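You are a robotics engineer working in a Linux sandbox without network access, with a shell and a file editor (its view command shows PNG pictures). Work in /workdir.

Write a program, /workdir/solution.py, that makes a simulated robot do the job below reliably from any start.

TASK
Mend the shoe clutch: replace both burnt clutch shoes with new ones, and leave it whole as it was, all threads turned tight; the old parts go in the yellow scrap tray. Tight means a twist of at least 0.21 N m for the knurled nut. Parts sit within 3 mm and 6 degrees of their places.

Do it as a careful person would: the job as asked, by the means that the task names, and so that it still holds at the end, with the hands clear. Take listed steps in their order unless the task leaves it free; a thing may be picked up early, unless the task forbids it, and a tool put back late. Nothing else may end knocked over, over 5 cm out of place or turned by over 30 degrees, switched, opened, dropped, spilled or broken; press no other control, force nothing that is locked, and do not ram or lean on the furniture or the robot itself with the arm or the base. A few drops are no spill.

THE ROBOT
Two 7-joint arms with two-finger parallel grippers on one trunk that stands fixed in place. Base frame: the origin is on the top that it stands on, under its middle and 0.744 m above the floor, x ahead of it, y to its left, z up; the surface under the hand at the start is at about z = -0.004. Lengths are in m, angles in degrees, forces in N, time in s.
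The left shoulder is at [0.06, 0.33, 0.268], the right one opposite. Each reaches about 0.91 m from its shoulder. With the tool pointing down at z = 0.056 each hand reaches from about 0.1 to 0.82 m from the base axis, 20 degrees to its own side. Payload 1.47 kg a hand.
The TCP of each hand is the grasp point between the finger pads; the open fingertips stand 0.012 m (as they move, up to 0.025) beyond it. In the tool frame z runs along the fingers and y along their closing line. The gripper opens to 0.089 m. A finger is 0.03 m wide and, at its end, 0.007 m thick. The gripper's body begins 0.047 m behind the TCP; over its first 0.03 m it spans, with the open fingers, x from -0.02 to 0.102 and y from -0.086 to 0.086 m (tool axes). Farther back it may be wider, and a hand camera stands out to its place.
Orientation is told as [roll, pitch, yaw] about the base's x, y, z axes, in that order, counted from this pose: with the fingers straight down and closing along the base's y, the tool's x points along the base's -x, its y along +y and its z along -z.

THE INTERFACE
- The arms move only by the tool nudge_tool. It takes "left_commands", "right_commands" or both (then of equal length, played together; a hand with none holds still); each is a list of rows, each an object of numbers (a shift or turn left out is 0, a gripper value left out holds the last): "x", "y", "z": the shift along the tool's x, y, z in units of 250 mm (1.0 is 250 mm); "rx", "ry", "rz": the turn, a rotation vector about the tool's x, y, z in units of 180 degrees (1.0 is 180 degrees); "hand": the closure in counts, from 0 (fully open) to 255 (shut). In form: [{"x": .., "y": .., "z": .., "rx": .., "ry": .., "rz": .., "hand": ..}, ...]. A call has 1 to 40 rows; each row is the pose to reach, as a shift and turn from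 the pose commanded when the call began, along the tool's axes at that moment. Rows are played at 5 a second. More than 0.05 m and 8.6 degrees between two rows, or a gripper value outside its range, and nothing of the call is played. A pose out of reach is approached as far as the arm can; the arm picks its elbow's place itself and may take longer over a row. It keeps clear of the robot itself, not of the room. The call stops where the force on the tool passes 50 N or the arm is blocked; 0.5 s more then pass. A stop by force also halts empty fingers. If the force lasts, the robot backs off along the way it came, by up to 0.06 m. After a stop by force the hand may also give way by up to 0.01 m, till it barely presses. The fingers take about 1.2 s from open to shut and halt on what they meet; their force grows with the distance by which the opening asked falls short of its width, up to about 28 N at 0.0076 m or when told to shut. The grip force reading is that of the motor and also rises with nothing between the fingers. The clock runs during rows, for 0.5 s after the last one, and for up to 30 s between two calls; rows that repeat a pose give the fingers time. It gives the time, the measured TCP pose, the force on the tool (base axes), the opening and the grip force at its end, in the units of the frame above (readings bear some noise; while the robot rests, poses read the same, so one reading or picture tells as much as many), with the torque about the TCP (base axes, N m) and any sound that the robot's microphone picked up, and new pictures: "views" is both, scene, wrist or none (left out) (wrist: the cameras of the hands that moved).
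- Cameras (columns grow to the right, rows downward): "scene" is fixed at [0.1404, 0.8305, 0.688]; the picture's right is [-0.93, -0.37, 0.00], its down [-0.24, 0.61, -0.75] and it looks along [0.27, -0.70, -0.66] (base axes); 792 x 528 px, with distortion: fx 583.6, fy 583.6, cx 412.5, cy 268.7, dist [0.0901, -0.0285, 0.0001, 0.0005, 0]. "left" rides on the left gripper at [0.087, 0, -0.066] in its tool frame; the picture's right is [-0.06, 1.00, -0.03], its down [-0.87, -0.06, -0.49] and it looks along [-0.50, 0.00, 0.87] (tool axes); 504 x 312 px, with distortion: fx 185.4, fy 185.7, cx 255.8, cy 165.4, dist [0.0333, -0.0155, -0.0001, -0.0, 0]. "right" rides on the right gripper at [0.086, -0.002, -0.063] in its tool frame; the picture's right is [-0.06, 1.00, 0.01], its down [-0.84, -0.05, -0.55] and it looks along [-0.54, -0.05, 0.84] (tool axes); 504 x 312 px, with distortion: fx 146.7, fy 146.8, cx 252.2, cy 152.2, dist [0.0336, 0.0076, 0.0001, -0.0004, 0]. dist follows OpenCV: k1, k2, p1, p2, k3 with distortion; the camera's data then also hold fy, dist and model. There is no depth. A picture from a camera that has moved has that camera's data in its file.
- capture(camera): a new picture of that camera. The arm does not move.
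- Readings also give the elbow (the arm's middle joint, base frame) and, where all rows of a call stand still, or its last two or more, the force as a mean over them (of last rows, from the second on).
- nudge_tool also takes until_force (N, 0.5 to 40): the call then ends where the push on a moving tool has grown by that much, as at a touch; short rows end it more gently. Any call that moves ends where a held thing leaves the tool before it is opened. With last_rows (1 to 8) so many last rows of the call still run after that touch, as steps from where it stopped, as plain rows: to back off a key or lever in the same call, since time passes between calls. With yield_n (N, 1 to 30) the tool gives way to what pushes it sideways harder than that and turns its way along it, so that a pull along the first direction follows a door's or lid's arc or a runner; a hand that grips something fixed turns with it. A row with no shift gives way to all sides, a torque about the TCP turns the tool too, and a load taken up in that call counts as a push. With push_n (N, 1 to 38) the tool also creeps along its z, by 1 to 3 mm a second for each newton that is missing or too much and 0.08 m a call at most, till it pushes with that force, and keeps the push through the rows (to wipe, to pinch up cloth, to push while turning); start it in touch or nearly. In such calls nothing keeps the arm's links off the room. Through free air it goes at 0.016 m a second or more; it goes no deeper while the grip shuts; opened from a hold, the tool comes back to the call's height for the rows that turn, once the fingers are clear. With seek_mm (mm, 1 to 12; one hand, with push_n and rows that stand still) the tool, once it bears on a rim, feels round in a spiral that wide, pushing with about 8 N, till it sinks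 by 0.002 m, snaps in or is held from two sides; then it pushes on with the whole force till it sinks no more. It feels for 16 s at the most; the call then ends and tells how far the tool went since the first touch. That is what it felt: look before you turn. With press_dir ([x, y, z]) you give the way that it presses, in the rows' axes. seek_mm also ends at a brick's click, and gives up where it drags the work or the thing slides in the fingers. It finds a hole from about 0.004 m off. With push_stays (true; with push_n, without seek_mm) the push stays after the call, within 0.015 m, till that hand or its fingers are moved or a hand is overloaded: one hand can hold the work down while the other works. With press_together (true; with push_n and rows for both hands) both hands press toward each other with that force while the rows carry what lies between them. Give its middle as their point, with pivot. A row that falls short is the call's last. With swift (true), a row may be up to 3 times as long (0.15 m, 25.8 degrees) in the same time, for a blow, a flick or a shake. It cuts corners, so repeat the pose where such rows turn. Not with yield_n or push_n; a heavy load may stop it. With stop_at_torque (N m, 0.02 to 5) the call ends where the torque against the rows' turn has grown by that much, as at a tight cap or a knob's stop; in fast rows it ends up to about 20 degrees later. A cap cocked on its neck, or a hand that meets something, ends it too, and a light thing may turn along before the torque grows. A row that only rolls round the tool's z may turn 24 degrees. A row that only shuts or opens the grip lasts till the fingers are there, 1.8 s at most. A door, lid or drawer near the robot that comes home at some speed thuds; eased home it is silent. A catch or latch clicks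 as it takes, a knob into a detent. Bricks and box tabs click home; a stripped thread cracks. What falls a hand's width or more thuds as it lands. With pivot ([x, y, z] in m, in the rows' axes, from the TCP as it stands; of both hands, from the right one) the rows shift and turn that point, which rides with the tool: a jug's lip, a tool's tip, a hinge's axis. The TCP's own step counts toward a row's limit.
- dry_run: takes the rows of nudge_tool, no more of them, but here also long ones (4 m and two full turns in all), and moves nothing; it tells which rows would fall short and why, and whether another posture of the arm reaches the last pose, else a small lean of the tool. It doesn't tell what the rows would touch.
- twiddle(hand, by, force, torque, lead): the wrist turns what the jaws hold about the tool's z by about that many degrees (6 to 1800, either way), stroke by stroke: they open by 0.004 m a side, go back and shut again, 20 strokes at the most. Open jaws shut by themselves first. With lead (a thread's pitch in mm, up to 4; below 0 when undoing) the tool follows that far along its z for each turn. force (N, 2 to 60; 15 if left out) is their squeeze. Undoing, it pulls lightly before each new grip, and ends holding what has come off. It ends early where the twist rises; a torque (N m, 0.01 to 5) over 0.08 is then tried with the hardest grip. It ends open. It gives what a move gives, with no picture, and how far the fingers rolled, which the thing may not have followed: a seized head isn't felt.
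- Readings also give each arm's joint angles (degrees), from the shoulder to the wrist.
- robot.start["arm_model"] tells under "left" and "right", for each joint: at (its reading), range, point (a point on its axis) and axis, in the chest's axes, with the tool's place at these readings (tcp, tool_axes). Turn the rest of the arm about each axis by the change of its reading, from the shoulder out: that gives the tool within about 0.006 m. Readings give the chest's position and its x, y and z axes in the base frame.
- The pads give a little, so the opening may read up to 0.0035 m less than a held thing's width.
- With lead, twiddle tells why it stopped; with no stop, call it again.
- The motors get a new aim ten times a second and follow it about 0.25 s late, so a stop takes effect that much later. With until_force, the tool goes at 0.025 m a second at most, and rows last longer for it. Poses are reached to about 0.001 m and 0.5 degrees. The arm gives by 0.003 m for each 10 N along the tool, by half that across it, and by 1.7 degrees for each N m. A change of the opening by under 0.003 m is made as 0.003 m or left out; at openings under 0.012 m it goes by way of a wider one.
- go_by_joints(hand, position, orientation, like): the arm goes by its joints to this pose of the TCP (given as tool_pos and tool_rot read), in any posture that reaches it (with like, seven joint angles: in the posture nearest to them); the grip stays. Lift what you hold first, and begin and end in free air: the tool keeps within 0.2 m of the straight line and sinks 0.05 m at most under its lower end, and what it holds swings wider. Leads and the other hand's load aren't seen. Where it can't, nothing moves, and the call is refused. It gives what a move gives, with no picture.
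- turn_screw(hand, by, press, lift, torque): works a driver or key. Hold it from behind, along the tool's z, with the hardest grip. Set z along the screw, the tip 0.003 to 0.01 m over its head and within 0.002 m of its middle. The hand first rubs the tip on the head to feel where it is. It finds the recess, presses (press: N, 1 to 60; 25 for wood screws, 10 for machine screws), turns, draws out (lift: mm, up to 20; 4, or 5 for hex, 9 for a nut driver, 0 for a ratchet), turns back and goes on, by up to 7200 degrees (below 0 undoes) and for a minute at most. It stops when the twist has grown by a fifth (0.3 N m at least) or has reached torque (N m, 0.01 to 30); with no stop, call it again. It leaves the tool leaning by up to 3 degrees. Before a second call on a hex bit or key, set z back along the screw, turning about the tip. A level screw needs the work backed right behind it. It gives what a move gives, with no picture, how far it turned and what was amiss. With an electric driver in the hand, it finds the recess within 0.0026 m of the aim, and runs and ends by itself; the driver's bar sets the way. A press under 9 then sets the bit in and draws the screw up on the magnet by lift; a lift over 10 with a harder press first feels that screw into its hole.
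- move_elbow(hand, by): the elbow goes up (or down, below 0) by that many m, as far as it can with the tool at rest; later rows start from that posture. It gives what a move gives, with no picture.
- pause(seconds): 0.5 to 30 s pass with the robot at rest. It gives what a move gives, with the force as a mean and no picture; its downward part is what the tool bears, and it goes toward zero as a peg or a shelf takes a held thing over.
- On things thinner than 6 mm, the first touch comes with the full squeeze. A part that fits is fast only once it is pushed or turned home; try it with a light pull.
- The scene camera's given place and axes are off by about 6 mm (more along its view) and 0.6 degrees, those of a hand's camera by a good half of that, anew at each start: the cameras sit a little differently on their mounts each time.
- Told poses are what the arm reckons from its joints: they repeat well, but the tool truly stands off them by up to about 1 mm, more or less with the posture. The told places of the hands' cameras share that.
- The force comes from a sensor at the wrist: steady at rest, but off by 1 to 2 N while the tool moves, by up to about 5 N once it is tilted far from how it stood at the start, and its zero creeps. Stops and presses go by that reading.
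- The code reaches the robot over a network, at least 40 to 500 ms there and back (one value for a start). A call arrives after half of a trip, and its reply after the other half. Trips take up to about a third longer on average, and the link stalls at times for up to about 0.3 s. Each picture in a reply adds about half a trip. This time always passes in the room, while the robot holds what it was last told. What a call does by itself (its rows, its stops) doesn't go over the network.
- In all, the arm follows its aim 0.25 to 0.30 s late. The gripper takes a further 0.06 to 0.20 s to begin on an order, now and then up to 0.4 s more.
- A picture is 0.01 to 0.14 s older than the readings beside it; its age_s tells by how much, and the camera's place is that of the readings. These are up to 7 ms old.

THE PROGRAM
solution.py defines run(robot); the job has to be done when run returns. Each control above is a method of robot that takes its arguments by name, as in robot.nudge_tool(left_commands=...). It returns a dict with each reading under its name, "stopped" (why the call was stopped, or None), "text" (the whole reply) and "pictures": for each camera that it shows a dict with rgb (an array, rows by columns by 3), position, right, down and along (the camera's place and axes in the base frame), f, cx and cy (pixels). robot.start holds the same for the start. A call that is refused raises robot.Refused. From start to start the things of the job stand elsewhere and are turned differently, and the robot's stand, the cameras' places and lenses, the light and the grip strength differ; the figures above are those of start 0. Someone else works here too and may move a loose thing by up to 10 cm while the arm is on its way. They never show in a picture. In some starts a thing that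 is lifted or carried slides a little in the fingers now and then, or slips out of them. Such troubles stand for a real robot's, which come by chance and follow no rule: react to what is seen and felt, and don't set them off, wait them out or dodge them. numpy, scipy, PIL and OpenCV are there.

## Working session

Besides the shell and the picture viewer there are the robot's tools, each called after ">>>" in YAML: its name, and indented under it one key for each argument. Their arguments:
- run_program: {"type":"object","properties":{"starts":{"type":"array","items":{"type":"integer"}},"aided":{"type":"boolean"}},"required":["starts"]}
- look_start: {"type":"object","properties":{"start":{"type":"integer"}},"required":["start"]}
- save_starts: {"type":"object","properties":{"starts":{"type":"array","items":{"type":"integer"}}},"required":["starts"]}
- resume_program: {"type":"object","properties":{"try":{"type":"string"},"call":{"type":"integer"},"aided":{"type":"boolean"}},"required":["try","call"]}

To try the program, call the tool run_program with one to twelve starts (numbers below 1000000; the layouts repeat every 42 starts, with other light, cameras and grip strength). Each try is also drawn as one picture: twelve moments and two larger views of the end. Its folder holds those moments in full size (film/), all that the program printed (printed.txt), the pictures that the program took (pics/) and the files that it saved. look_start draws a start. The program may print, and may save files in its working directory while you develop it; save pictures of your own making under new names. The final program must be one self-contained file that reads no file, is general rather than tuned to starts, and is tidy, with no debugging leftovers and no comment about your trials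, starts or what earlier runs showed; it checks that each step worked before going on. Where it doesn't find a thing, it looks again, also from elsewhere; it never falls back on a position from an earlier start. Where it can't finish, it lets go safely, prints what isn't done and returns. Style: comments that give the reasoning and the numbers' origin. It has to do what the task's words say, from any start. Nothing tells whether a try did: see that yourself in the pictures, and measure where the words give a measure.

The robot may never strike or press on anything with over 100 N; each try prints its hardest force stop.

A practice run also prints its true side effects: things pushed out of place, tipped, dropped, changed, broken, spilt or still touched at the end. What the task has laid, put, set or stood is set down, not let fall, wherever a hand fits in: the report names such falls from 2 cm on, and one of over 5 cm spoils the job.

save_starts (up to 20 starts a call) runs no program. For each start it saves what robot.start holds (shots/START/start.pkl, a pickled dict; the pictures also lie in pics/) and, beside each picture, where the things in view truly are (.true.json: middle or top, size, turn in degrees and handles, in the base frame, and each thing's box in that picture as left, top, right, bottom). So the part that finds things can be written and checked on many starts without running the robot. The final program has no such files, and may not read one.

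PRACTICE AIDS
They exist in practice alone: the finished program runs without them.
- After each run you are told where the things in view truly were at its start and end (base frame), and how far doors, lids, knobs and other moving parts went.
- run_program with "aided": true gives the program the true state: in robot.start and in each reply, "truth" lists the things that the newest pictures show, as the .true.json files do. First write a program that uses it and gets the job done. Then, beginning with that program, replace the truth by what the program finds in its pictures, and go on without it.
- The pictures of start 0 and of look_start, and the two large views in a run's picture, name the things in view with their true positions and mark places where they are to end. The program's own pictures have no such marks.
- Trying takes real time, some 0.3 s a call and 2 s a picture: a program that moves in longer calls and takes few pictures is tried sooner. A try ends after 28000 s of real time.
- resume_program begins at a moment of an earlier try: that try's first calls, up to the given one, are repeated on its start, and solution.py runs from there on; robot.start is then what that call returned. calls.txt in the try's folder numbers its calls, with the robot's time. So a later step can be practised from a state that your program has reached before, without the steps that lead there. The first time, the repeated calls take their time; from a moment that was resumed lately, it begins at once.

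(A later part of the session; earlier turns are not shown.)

```bash
cd /workdir && wc -l dev/src/* && cat dev/src/00_head.py dev/src/10_shapes.py
```

```text
  105 dev/src/00_head.py
  234 dev/src/10_shapes.py
  243 dev/src/20_vision.py
  322 dev/src/30_arm.py
  307 dev/src/40_bench.py
 1211 total
"""Mend the shoe clutch: swap its two burnt shoes for new ones and build it up again.

The clutch is a stack on an upright shaft, in the order of the leaflet: three shoes on
pins, a side plate, a drum and a knurled nut. The robot takes the stack apart, lays the
burnt shoes in the scrap tray, fits the new ones and puts everything back. Each move is
done by the arm that has more room for it.

Every thing is found by matching a model of its edges to the pictures. Every way of an
arm is checked against these models before it is taken, and the last stretch toward any
contact is felt. A part is looked for afresh before each grip, and measured in the fingers
before it is fitted, since things may be moved and may slide.

Lengths are in mm, angles in degrees, forces in N; poses are 4 x 4 matrices.
"""
import functools
import itertools
from collections import namedtuple

import cv2
import numpy as np
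from numpy.linalg import inv, norm
from scipy.sparse.csgraph import dijkstra
from scipy.spatial.distance import cdist
from scipy.spatial.transform import Rotation


class Trouble(Exception):
    """A step that did not work, even after looking and trying again."""


class Slip(Trouble):
    """The jaws have lost what they held."""


# ----------------------------------------------------------------------------- geometry

DOWN = np.diag([-1.0, 1.0, -1.0, 1.0])  # the tool's axes at roll = pitch = yaw = 0


def wrap(angle, period=360):
    return (angle + period / 2) % period - period / 2


def turn(axis, angle):
    """Rotation matrices about axis 0, 1 or 2, for one angle or an array of them."""
    angle = np.radians(angle)
    i, j = (axis + 1) % 3, (axis + 2) % 3
    matrix = np.zeros(np.shape(angle) + (3, 3))
    matrix[..., axis, axis] = 1
    matrix[..., i, i] = matrix[..., j, j] = np.cos(angle)
    matrix[..., j, i] = np.sin(angle)
    matrix[..., i, j] = -np.sin(angle)
    return matrix


def frame(x=0.0, y=0.0, z=0.0, yaw=0.0, pitch=0.0, roll=0.0):
    pose = np.eye(4)
    pose[:3, :3] = turn(2, yaw) @ turn(1, pitch) @ turn(0, roll)
    pose[:3, 3] = x, y, z
    return pose


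def change(six):
    """The pose given by a shift and a rotation vector."""
    pose = frame(*six[:3])
    pose[:3, :3] = cv2.Rodrigues(np.radians(np.asarray(six[3:], float)))[0]
    return pose


def difference(a, b):
    """Shift and rotation vector that lead from pose a to pose b, in a's axes."""
    step = inv(a) @ b
    return np.r_[step[:3, 3], Rotation.from_matrix(step[:3, :3]).as_rotvec(degrees=True)]


def apply(pose, points):
    """Carry points (n x 3) along with a pose, or with each of a stack of poses."""
    return points @ np.swapaxes(pose[..., :3, :3], -1, -2) + pose[..., None, :3, 3]


def raised(pose, height):
    return frame(z=height) @ pose


def heading(pose):
    return np.degrees(np.arctan2(pose[1, 0], pose[0, 0]))


def tilt(pose):
    return np.degrees(np.arccos(np.clip(pose[2, 2], -1, 1)))


def apart(a, b):
    """Level distance between two poses."""
    return norm(a[:2, 3] - b[:2, 3])


def polar(radius, angle, z=0.0):
    return np.array([radius * np.cos(np.radians(angle)), radius * np.sin(np.radians(angle)), z])


def unit(vectors):
    return vectors / np.maximum(norm(vectors, axis=-1, keepdims=True), 1e-9)


# ------------------------------------------------------------------------------- shapes

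class Solid:
    """A prism between two heights, over a rectangle (half sides) grown by a radius.

    It may be bored out, cut down to a sector (half angle) and set at a pose of its own.
    """

    def __init__(self, low, high, radius=0, half=(0, 0), bore=0, sector=0, at=np.eye(4)):
        self.low, self.high, self.radius, self.half = low, high, radius, half
        self.bore, self.sector, self.at, self.inward = bore, sector, at, inv(at)

    def _distance(self, points):
        x, y, z = points[..., 0], np.abs(points[..., 1]), points[..., 2]
        dx, dy = np.abs(x) - self.half[0], y - self.half[1]
        core = np.hypot(np.maximum(dx, 0), np.maximum(dy, 0)) + np.minimum(np.maximum(dx, dy), 0)
        side = core - self.radius
        if self.bore:
            side = np.maximum(side, self.bore - core)
        if self.sector:
            cos, sin, _ = polar(1, self.sector)
            side = np.maximum(side, y * cos - x * sin)
        up = np.maximum(self.low - z, z - self.high)
        inside = np.minimum(np.maximum(side, up), 0)
        return np.hypot(np.maximum(side, 0), np.maximum(up, 0)) + inside

    def distance(self, points):
        """Distance of points from the surface, below 0 inside."""
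        return self._distance(apply(self.inward, points))

    def hides(self, points, eye):
        """Which points lie behind this solid: their rays are sampled inside its bounding box."""
        points = apply(self.inward, points)
        rays = apply(self.inward, eye[None]) - points
        wide, deep = self.half[0] + self.radius, self.half[1] + self.radius
        box = np.array([[[-wide, -deep, self.low]], [[wide, deep, self.high]]])
        cuts = (box - points) / np.where(rays == 0, 1e-9, rays)
        enter, leave = cuts.min(0).max(1).clip(0, 1), cuts.max(0).min(1).clip(0, 1)
        hit = leave > enter + 1e-4
        if hit.any():
            steps = np.linspace(enter[hit], leave[hit], 14)[1:-1, :, None]
            hit[hit] = (self._distance(points[hit] + steps * rays[hit]) < -0.3).any(0)
        return hit

    def flanks(self, eye):
        """The two lines along which a round solid turns out of sight."""
        x, y, _ = apply(self.inward, eye[None])[0]
        toward = np.degrees(np.arctan2(y, x))
        aside = np.degrees(np.arccos(self.radius / max(np.hypot(x, y), self.radius)))
        ends = [[polar(self.radius, angle, z) for z in (self.low, self.high)]
                for angle in (toward - aside, toward + aside)]
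        return np.vstack([line(*apply(self.at, np.array(pair))) for pair in ends])


def line(a, b, step=2.0):
    """A straight edge as rows of a point and a direction, short of its blurred corners."""
    a, b = np.asarray(a, float), np.asarray(b, float)
    along = unit(b - a)
    points = np.linspace(a + 1.5 * along, b - 1.5 * along, max(2, int(norm(b - a) / step)))
    return np.hstack([points, np.tile(along, (len(points), 1))])


def arc(radius, z, start=0, end=360, centre=(0, 0, 0), step=2.0):
    """A level round edge as rows of a point and a direction."""
    count = max(2, int(np.radians(abs(end - start)) * radius / step))
    angles = start + (end - start) * (np.arange(count) + 0.5) / count
    return np.array([np.r_[polar(radius, a, z) + centre, polar(1, a + 90)] for a in angles])


def outline(corners, step=2.0):
    return np.vstack([line(corners[i - 1], corners[i], step) for i in range(len(corners))])


def rectangle(x, y, z):
    return np.array([[x, y, z], [-x, y, z], [-x, -y, z], [x, -y, z]], float)


def rounded_rectangle(x, y, radius, z):
    centres, edges = rectangle(x, y, 0), []
    for i, centre in enumerate(centres):
        out = polar(radius, 90 * i, z)
        edges += [arc(radius, z, 90 * i, 90 * i + 90, centre, 4),
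                  line(centres[i - 1] + out, centre + out, 4)]
    return np.vstack(edges)


class Shape:
    """What a thing fills (solids and round rods) and the edges that a picture shows of it.

    It looks the same again when it is turned by its period.
    """

    def __init__(self, solids=(), rods=(), edges=(), period=360):
        self.solids, self.rods, self.period = [*solids, *rods], rods, period
        self.edges = np.vstack([np.empty((0, 6)), *edges])
        self.radius = norm(self.edges[:, :2], axis=1).max(initial=0)

    def distance(self, pose, points):
        local = apply(inv(pose), points)
        return np.min([solid.distance(local) for solid in self.solids], axis=0)

    def hides(self, pose, points, eye):
        local = apply(inv(pose), np.vstack([points, eye]))
        return np.any([solid.hides(local[:-1], local[-1]) for solid in self.solids], axis=0)


class Balls:
    """A rough shape: rows of (x, y, z, radius) in the base frame, whatever the pose."""

    def __init__(self, balls):
        self.centres, self.radii = balls[:, :3], balls[:, 3]

    def distance(self, pose, points):
        gaps = cdist(points.reshape(-1, 3), self.centres) - self.radii
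        return gaps.min(1, initial=np.inf).reshape(points.shape[:-1])

    def hides(self, pose, points, eye):
        along = unit(points - eye) @ (self.centres - eye).T
        aside = ((self.centres - eye) ** 2).sum(1) - along ** 2
        before = (along > 0) & (along < norm(points - eye, axis=1)[:, None])
        return (before & (aside < self.radii ** 2)).any(1)


# The sizes below are those of the parts, as measured with the jaws and the hand camera.
# Each shape has its origin under its middle, at the height of its foot.
PIN_CIRCLE = 38.5                  # radius on which all six pins stand
PIVOT_PIN, STOP_PIN = -40, 30      # angles of a shoe's tall and short pin from its middle
SHOE_MIDDLE = 35                   # from the shaft to the middle of a seated shoe
SLOTS = (0, 120, 240)              # angles of the three shoes on the hub
HUB_TOP, PIVOT_TOP, SHAFT_TOP = 34, 60.5, 96
PLATE_SEAT, DRUM_SEAT, NUT_SEAT = 54, 35.7, 83.3
PITCH = 1.25                       # rise of the nut in one turn
TRAY_FLOOR, TRAY_RIM = 4, 28


def shoe_shape(lining):
    """A ring sector with two pin holes and a lining that reaches out to the given radius."""
    inner, outer, end, lined, top = 26, 49, 52, 35, 20
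    axis = np.array([-SHOE_MIDDLE, 0, 0])

    def point(radius, angle, z):
        return polar(radius, angle, z) + axis

    edges = [arc(radius, top, centre=point(PIN_CIRCLE, angle, 0), step=1.7)
             for radius, angle in ((4.3, PIVOT_PIN), (4.3, STOP_PIN))]
    for z in (0, top):
        edges += [arc(inner, z, 3 - end, end - 3, axis), arc(lining, z, -30, 30, axis)]
        for side in (1, -1):
            edges += [line(point(inner, side * end, z), point(outer, side * end, z)),
                      arc(outer, z, side * (lined + 3), side * (end - 2), axis)]
    edges += [line(point(radius, angle, 0), point(radius, angle, top))
              for radius in (inner, outer) for angle in (end, -end)]
    if lining > outer + 3:  # only a thick lining stands apart from the shoe's own rim
        edges.append(arc(outer, top, -lined, lined, axis))
    return Shape([Solid(0, top, outer, bore=inner, sector=end, at=frame(*axis)),
                  Solid(0, top, lining, bore=outer - 3, sector=lined, at=frame(*axis))],
                 edges=edges)


def hub_shape():
    """The disc with the shaft, and a tall and a short pin for each shoe."""
    rods = [Solid(HUB_TOP, 70, 7.5), Solid(70, SHAFT_TOP, 6.25)]
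    edges = [arc(51.8, HUB_TOP, step=4), arc(5.8, SHAFT_TOP)]
    for slot, (angle, top) in itertools.product(SLOTS, ((PIVOT_PIN, PIVOT_TOP), (STOP_PIN, 48))):
        centre = polar(PIN_CIRCLE, slot + angle)
        rods.append(Solid(HUB_TOP, top, 3.7, at=frame(*centre)))
        edges.append(arc(2.5, top, centre=centre))
    return Shape([Solid(HUB_TOP - 6, HUB_TOP, 52), Solid(11, HUB_TOP, 25)], rods, edges, 120)


def base_shape():
    """The square green plate with its four hexagon bolts."""
    bolts = [outline([corner + polar(5.75, 30 + 60 * i) for i in range(6)])
             for corner in rectangle(55, 55, 15.7)]
    return Shape([Solid(0, 11.2, half=(65, 65))],
                 edges=[outline(rectangle(64.9, 64.9, z), 4) for z in (0, 11.2)] + bolts, period=180)


def leaflet_shape():
    """A board that leans back from the front edge of its flat foot."""
    board = frame(y=-96.5, roll=-30)
    face = apply(board, np.array([[210, 0, 2], [-210, 0, 2], [-210, 0, 306], [210, 0, 306]]))
    return Shape([Solid(0, 306, half=(210, 2), at=board @ frame(y=2)), Solid(0, 3, half=(210, 96))],
                 edges=[outline(face, 8), outline(rectangle(210, 96, 3), 8)])


NEW_SHOE, BURNT_SHOE = shoe_shape(54), shoe_shape(51)
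HUB, BASE, LEAFLET = hub_shape(), base_shape(), leaflet_shape()
PLATE = Shape([Solid(0, 3, 47.5)], [Solid(3, 12.5, 17)],
              [arc(47.5, 2.9, step=3), arc(16.9, 12.3, step=3), arc(8.5, 12.3)]
              + [arc(4.5, 2.9, centre=polar(PIN_CIRCLE, slot + PIVOT_PIN), step=1.2)
                 for slot in SLOTS], period=120)
DRUM = Shape([], [Solid(0, 33.9, 57.9), Solid(33.9, 47.6, 16)],
             [arc(57.7, 33.9, step=4), arc(57.9, 0.5, step=6), arc(15.8, 47.6, step=3)]
             + [arc(11.05, 33.9, centre=polar(39, 60 * i), step=3) for i in range(6)], period=60)
NUT = Shape([], [Solid(0, 13, 15)], [arc(14.8, 13), arc(14.8, 0), arc(6.4, 13, step=1.5)], 1)
TRAY = Shape([Solid(0, TRAY_FLOOR, 12, (63, 48)), Solid(0, TRAY_RIM, 12, (63, 48), bore=7)],
             edges=[rounded_rectangle(63, 48, 12, z) for z in (1, TRAY_RIM)], period=180)
SMALL = (BASE, HUB, NEW_SHOE, BURNT_SHOE, PLATE, DRUM, NUT, TRAY)

OPEN = 88.9  # the jaws' full opening


def fingertips(gap):
    """How far the tips stand beyond the TCP: 12 mm when open, and they swing on 55 mm links."""
    return 12 + np.sqrt(55 ** 2 - (gap / 2 - 9) ** 2) - np.sqrt(55 ** 2 - (OPEN / 2 - 9) ** 2)


@functools.lru_cache(maxsize=None)
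def hand_shape(gap):
    """The hand in its tool frame; its edges are those of the pads that face the camera."""
    tip, wide = fingertips(gap) - 1.5, 14.8  # the tips are rounded, so they look a little short
    solids, edges = [Solid(-200, -90, 25, (15, 30)), Solid(-90, -47, half=(20, 45))], []
    for side in (1, -1):
        face, back = side * gap / 2, side * (gap / 2 + 7.5)
        for low, high, half in ((42, 0, (wide, 3.75)), (50, 10, (12, 8)), (100, 42, (20, 22))):
            solids.append(Solid(tip - low, tip - high, half=half, at=frame(y=face + side * half[1])))
        edges += [line((x, y, tip - length), (x, y, tip))
                  for x, y, length in ((wide, face, 28), (-wide, face, 28), (wide, back, 16))]
        edges += [line((wide - 3, face, tip), (3 - wide, face, tip)),
                  line((wide, face + side, tip), (wide, back - side, tip), 1)]
    return Shape(solids, edges=edges)


class Thing:
    """A shape at the pose where it was last seen or left."""

    def __init__(self, name, shape, pose=np.eye(4)):
        self.name, self.shape, self.pose = name, shape, pose

    def distance(self, points):
        return self.shape.distance(self.pose, points)
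```

```bash
cd /workdir && cat dev/src/20_vision.py
```

```text
# ------------------------------------------------------------------------------- vision

def told_camera(picture):
    """The camera's pose as its picture tells it: x to the right, y down, z along the view."""
    pose = frame(*np.asarray(picture["position"]) * 1000)
    axes = np.array([picture["right"], picture["down"], picture["along"]]).T
    pose[:3, :3] = Rotation.from_matrix(axes).as_matrix()
    return pose


def sample(image, pixels, how=cv2.INTER_LINEAR):
    """The image's values at a two-dimensional array of pixel places; 0 outside."""
    return cv2.remap(image, pixels.astype(np.float32), None, how)


def edge_field(image, floor):
    """Each pixel's edge as (cos, sin) of twice its normal's angle, 0 where the image is flat.

    Twice the angle makes light-to-dark and dark-to-light alike, and all steps well over the
    floor count alike, so a match depends on neither the light nor the background.
    """
    dx, dy = cv2.Scharr(image, -1, 1, 0) / 32, cv2.Scharr(image, -1, 0, 1) / 32
    xx, yy, xy = (dx * dx).sum(2), (dy * dy).sum(2), (dx * dy).sum(2)
    return np.dstack([xx - yy, 2 * xy]) / (xx + yy + np.float32(floor ** 2))[..., None]


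def doubled(normals):
    x, y = normals[..., 0], normals[..., 1]
    return np.stack([x * x - y * y, 2 * x * y], -1)


class Shot:
    """A picture with its camera, and the parts of the robot that stood in its view."""

    def __init__(self, picture, robot_parts, arm=None):
        self.data, self.told, self.robot_parts = picture, told_camera(picture), robot_parts
        self.arm, self.hand = arm, arm and arm.hand()
        self.image = cv2.GaussianBlur(np.asarray(picture["rgb"], np.float32), (0, 0), 0.6)
        # Most of a picture is flat, so its lower slopes tell its grain.
        slopes = norm(cv2.Scharr(self.image, -1, 1, 0) / 32, axis=2)
        self.grain = max(0.8, float(np.percentile(slopes[self.image.max(2) < 250], 40)))

    @property
    def camera(self):
        return self.told @ self.arm.camera_error if self.arm else self.told

    def field(self):
        return edge_field(self.image, 2.5 * self.grain)

    def project(self, points):
        """Pixel places of points; those far out of view land far outside the picture."""
        x, y, z = np.moveaxis(apply(inv(self.camera), points), -1, 0)
        z = np.maximum(z, np.hypot(x, y) / 2.4 + 1e-6)  # the lens model holds no farther out
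        x, y = x / z, y / z
        k1, k2, p1, p2, k3 = self.data.get("dist", np.zeros(5))
        r = x * x + y * y
        limit = np.minimum(r, 1.6 * (self.image.shape[1] / 2 / self.data["f"]) ** 2)
        gain = 1 + limit * (k1 + limit * (k2 + limit * k3))
        u = x * gain + 2 * p1 * x * y + p2 * (r + 2 * x * x)
        v = y * gain + 2 * p2 * x * y + p1 * (r + 2 * y * y)
        fx, fy = self.data["f"], self.data.get("fy", self.data["f"])
        return np.stack([fx * u + self.data["cx"], fy * v + self.data["cy"]], -1)

    def sees(self, points, things):
        """Which points are in the picture and hidden by neither the things nor the robot."""
        pixels = self.project(points)
        seen = ((pixels > 3) & (pixels < np.array(self.image.shape[1::-1]) - 4)).all(1)
        for thing in [*things, *self.robot_parts]:
            if seen.any():
                seen[seen] = ~thing.shape.hides(thing.pose, points[seen], self.camera[:3, 3])
        return seen

    def edges(self, shape, pose, others):
        """The edges of a shape that show, and their share of those that face the camera."""
        eye = (inv(pose) @ self.camera)[:3, 3]
        edges = np.vstack([shape.edges] + [rod.flanks(eye) for rod in shape.rods])
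        end_on = np.abs((unit(eye - edges[:, :3]) * edges[:, 3:]).sum(1)) > 0.93
        edges = edges[~end_on & ~shape.hides(np.eye(4), edges[:, :3], eye)]
        seen = self.sees(apply(pose, edges[:, :3]), others)
        return edges[seen], seen.sum() / max(len(seen), 1)

    def trace(self, edges, pose):
        """Pixel places and normals of edges, at one pose or at a stack of poses."""
        pixels = self.project(apply(pose, edges[:, :3]))
        along = unit(self.project(apply(pose, edges[:, :3] + 0.1 * edges[:, 3:])) - pixels)
        return pixels, np.stack([along[..., 1], -along[..., 0]], -1)

    def agreement(self, edges, poses, blur=0.0):
        """How well edges lie on the picture's at each pose: near 0 by chance, at most 1."""
        if len(edges) < 8:
            return np.zeros(len(poses))
        field = cv2.GaussianBlur(self.field, (0, 0), blur) if blur else self.field
        pixels, normals = self.trace(edges, np.asarray(poses))
        return (sample(field, pixels) * doubled(normals)).sum(2).mean(1)

    def match(self, edges, pose, width):
        """For each edge point the picture's edge nearby: its place, its normal and a weight."""
        pixels, normals = self.trace(edges, pose)
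        offsets = np.arange(-width - 1, width + 1.01, 0.25)
        across = pixels[:, None] + offsets[:, None] * normals[:, None]
        along = (normals[:, ::-1] * [-1, 1])[:, None]
        profile = sum(sample(self.image, across + a * along, cv2.INTER_CUBIC)
                      for a in (-0.8, 0, 0.8)) / 3
        slope, offsets = norm(profile[:, 4:] - profile[:, :-4], axis=2), offsets[3:-3]
        before, here, after = slope[:, :-2], slope[:, 1:-1], slope[:, 2:]
        peaks = np.where((here >= before) & (here > after), here, 0)
        best = (np.sqrt(peaks) * np.exp(-0.5 * (offsets / width) ** 2)).argmax(1)
        at = np.arange(len(best)), best
        bend = np.minimum(before[at] - 2 * here[at] + after[at], -1e-6)
        offset = offsets[best] + np.clip(0.125 * (before[at] - after[at]) / bend, -0.2, 0.2)
        weight = np.sqrt(np.clip((peaks[at] / self.grain - 1.8) / 8, 0, 1))
        return pixels + offset[:, None] * normals, normals, weight

    def colour(self, points, things=()):
        """The middle colour of those points that show, as logarithms, or None."""
        points = points[self.sees(points, things)]
        if len(points) < 3:
            return None
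        return np.log(np.median(sample(self.image, self.project(points)[None])[0], axis=0) + 4)


# A shape as one picture shows it: place gives its pose from some unknowns; others may hide it.
View = namedtuple("View", "shot shape place others")


def scan(views, *values):
    """Of all combinations of values for the unknowns, the one that suits the pictures best."""
    trials = np.array(list(itertools.product(*values)), float)
    score = np.zeros(len(trials))
    for shot, shape, place, others in views:
        edges, share = shot.edges(shape, place(np.zeros(len(values))), others)
        score += share * shot.agreement(edges, [place(trial) for trial in trials], blur=1.2)
    return trials[score.argmax()] * score.any()


def fit(views, spread, widths=(4, 2.5, 1.5), first=0):
    """Find the unknowns that lay the shapes' edges on the pictures' edges.

    spread tells how far each unknown may lie from 0. The search for edges begins at the first
    guess and narrows through the widths (pixels), and stray edges count less and less.
    """
    spread = np.asarray(spread, float)
    unknowns = first + np.zeros(len(spread))
    for width in widths:
        matches = []
        for shot, shape, place, others in views:
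            edges, _ = shot.edges(shape, place(unknowns), others)
            if len(edges):
                matches.append((shot, place, edges[:, :3],
                                *shot.match(edges, place(unknowns), width)))
        if not matches:
            break

        def misses(values):
            return np.concatenate([
                weight * ((shot.project(apply(place(values), points)) - found) * normals).sum(1)
                for shot, place, points, found, normals, weight in matches])

        miss = misses(unknowns)
        slopes = np.stack([(misses(unknowns + 0.01 * one) - miss) / 0.01
                           for one in np.eye(len(spread))], 1)
        step = np.zeros(len(spread))
        for scale in width * np.array([1, 0.6, 0.4, 0.3, 0.25, 0.25]):
            trust = 1 / (1 + ((miss + slopes @ step) / scale) ** 2)
            step = np.linalg.solve(slopes.T @ (slopes * trust[:, None]) + np.diag(spread ** -2),
                                   -slopes.T @ (trust * miss) - unknowns / spread ** 2)
        unknowns = unknowns + step
    return unknowns


# How far a first guess may be off: shifts and turns in the shape's own axes.
LYING = (6, 6, 0.3, 0.02, 0.02, 8)
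LEVEL = (6, 6, 6, 0.02, 0.02, 8)
FREE = (4, 4, 3, 4, 4, 8)
CAMERA_SPREAD = (3.5, 3.5, 4, 0.35, 0.35, 0.35)


def refine(shots, shape, pose, others, spread=LYING, widths=(4, 2.5, 1.5)):
    """The pose near a first guess at which a shape fits the pictures best."""
    def place(six):
        return pose @ change(six)

    return place(fit([View(shot, shape, place, others) for shot in shots], spread, widths))


def evidence(shots, shape, pose, others):
    """How surely the pictures show a shape at a pose; less so where most of it is hidden."""
    score = seen = 0
    for shot in shots:
        edges, share = shot.edges(shape, pose, others)
        score, seen = score + share * shot.agreement(edges, [pose])[0], seen + share
    return score / max(seen, 0.6 * np.sqrt(len(shots)))


def search(shots, shape, centre, reach, cell, count):
    """The likeliest poses of a shape that lies within reach of a point and at its height.

    Each picture is redrawn as a map at the heights of the shape's upper level edges. There
    those edges have their true form wherever the shape lies, so one correlation for each yaw
    tries all places.
    """
    xs, ys = (middle + np.arange(-reach - shape.radius, reach + shape.radius, cell)
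              for middle in centre[:2])
    grid = np.stack([*np.meshgrid(xs, ys), np.full((len(ys), len(xs)), centre[2])], -1)
    upper = shape.edges[(shape.edges[:, 2] > 2) & (np.abs(shape.edges[:, 5]) < 0.1)]
    layers = []
    for level in np.unique(upper[:, 2].round()):
        field = np.zeros(grid.shape[:2] + (2,), np.float32)
        for shot in shots:
            pixels = shot.project(grid + [0, 0, level])
            inside = sample(np.ones(shot.image.shape[:2], np.float32), pixels)
            scale = norm(np.gradient(pixels, axis=0), axis=2)[inside > 0]  # pixels to a cell
            if scale.size:
                scale = float(np.median(scale))
                image = sample(cv2.GaussianBlur(shot.image, (0, 0), 0.4 * scale), pixels)
                inside = cv2.erode(inside, np.ones((5, 5)))[..., None]
                field += edge_field(image, 3 * shot.grain * scale) * inside
        layers.append((cv2.GaussianBlur(field, (0, 0), 0.8), upper[upper[:, 2].round() == level]))
    half = int(shape.radius / cell) + 2
    best, best_yaw = np.full(grid.shape[:2], -np.inf, np.float32), np.zeros(grid.shape[:2])
    for yaw in np.arange(0, shape.period, np.degrees(1.5 * cell / shape.radius)):
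        score = 0
        for field, edges in layers:
            cells = np.round(edges[:, :3] @ turn(2, yaw).T / cell).astype(int) + half
            pattern = np.zeros((2 * half + 1, 2 * half + 1, 2), np.float32)
            np.add.at(pattern, (cells[:, 1], cells[:, 0]),
                      doubled(edges[:, 3:] @ turn(2, yaw + 90).T))
            score = score + sum(
                cv2.filter2D(field[..., i], -1, pattern[..., i], borderType=cv2.BORDER_CONSTANT)
                for i in (0, 1))
        best_yaw[score > best] = yaw
        best = np.maximum(best, score)
    rows, columns = np.nonzero(best >= cv2.dilate(best, np.ones((7, 7))))
    order = np.argsort(-best[rows, columns])[:count]
    return [frame(*grid[r, c], best_yaw[r, c]) for r, c in zip(rows[order], columns[order])]


def rank(shots, shape, guesses, others, **how):
    """The guesses refined, as (evidence, pose), the surest first."""
    poses = [refine(shots, shape, guess, others, **how) for guess in guesses]
    return sorted(((evidence(shots, shape, pose, others), pose) for pose in poses),
                  key=lambda pair: -pair[0])
```

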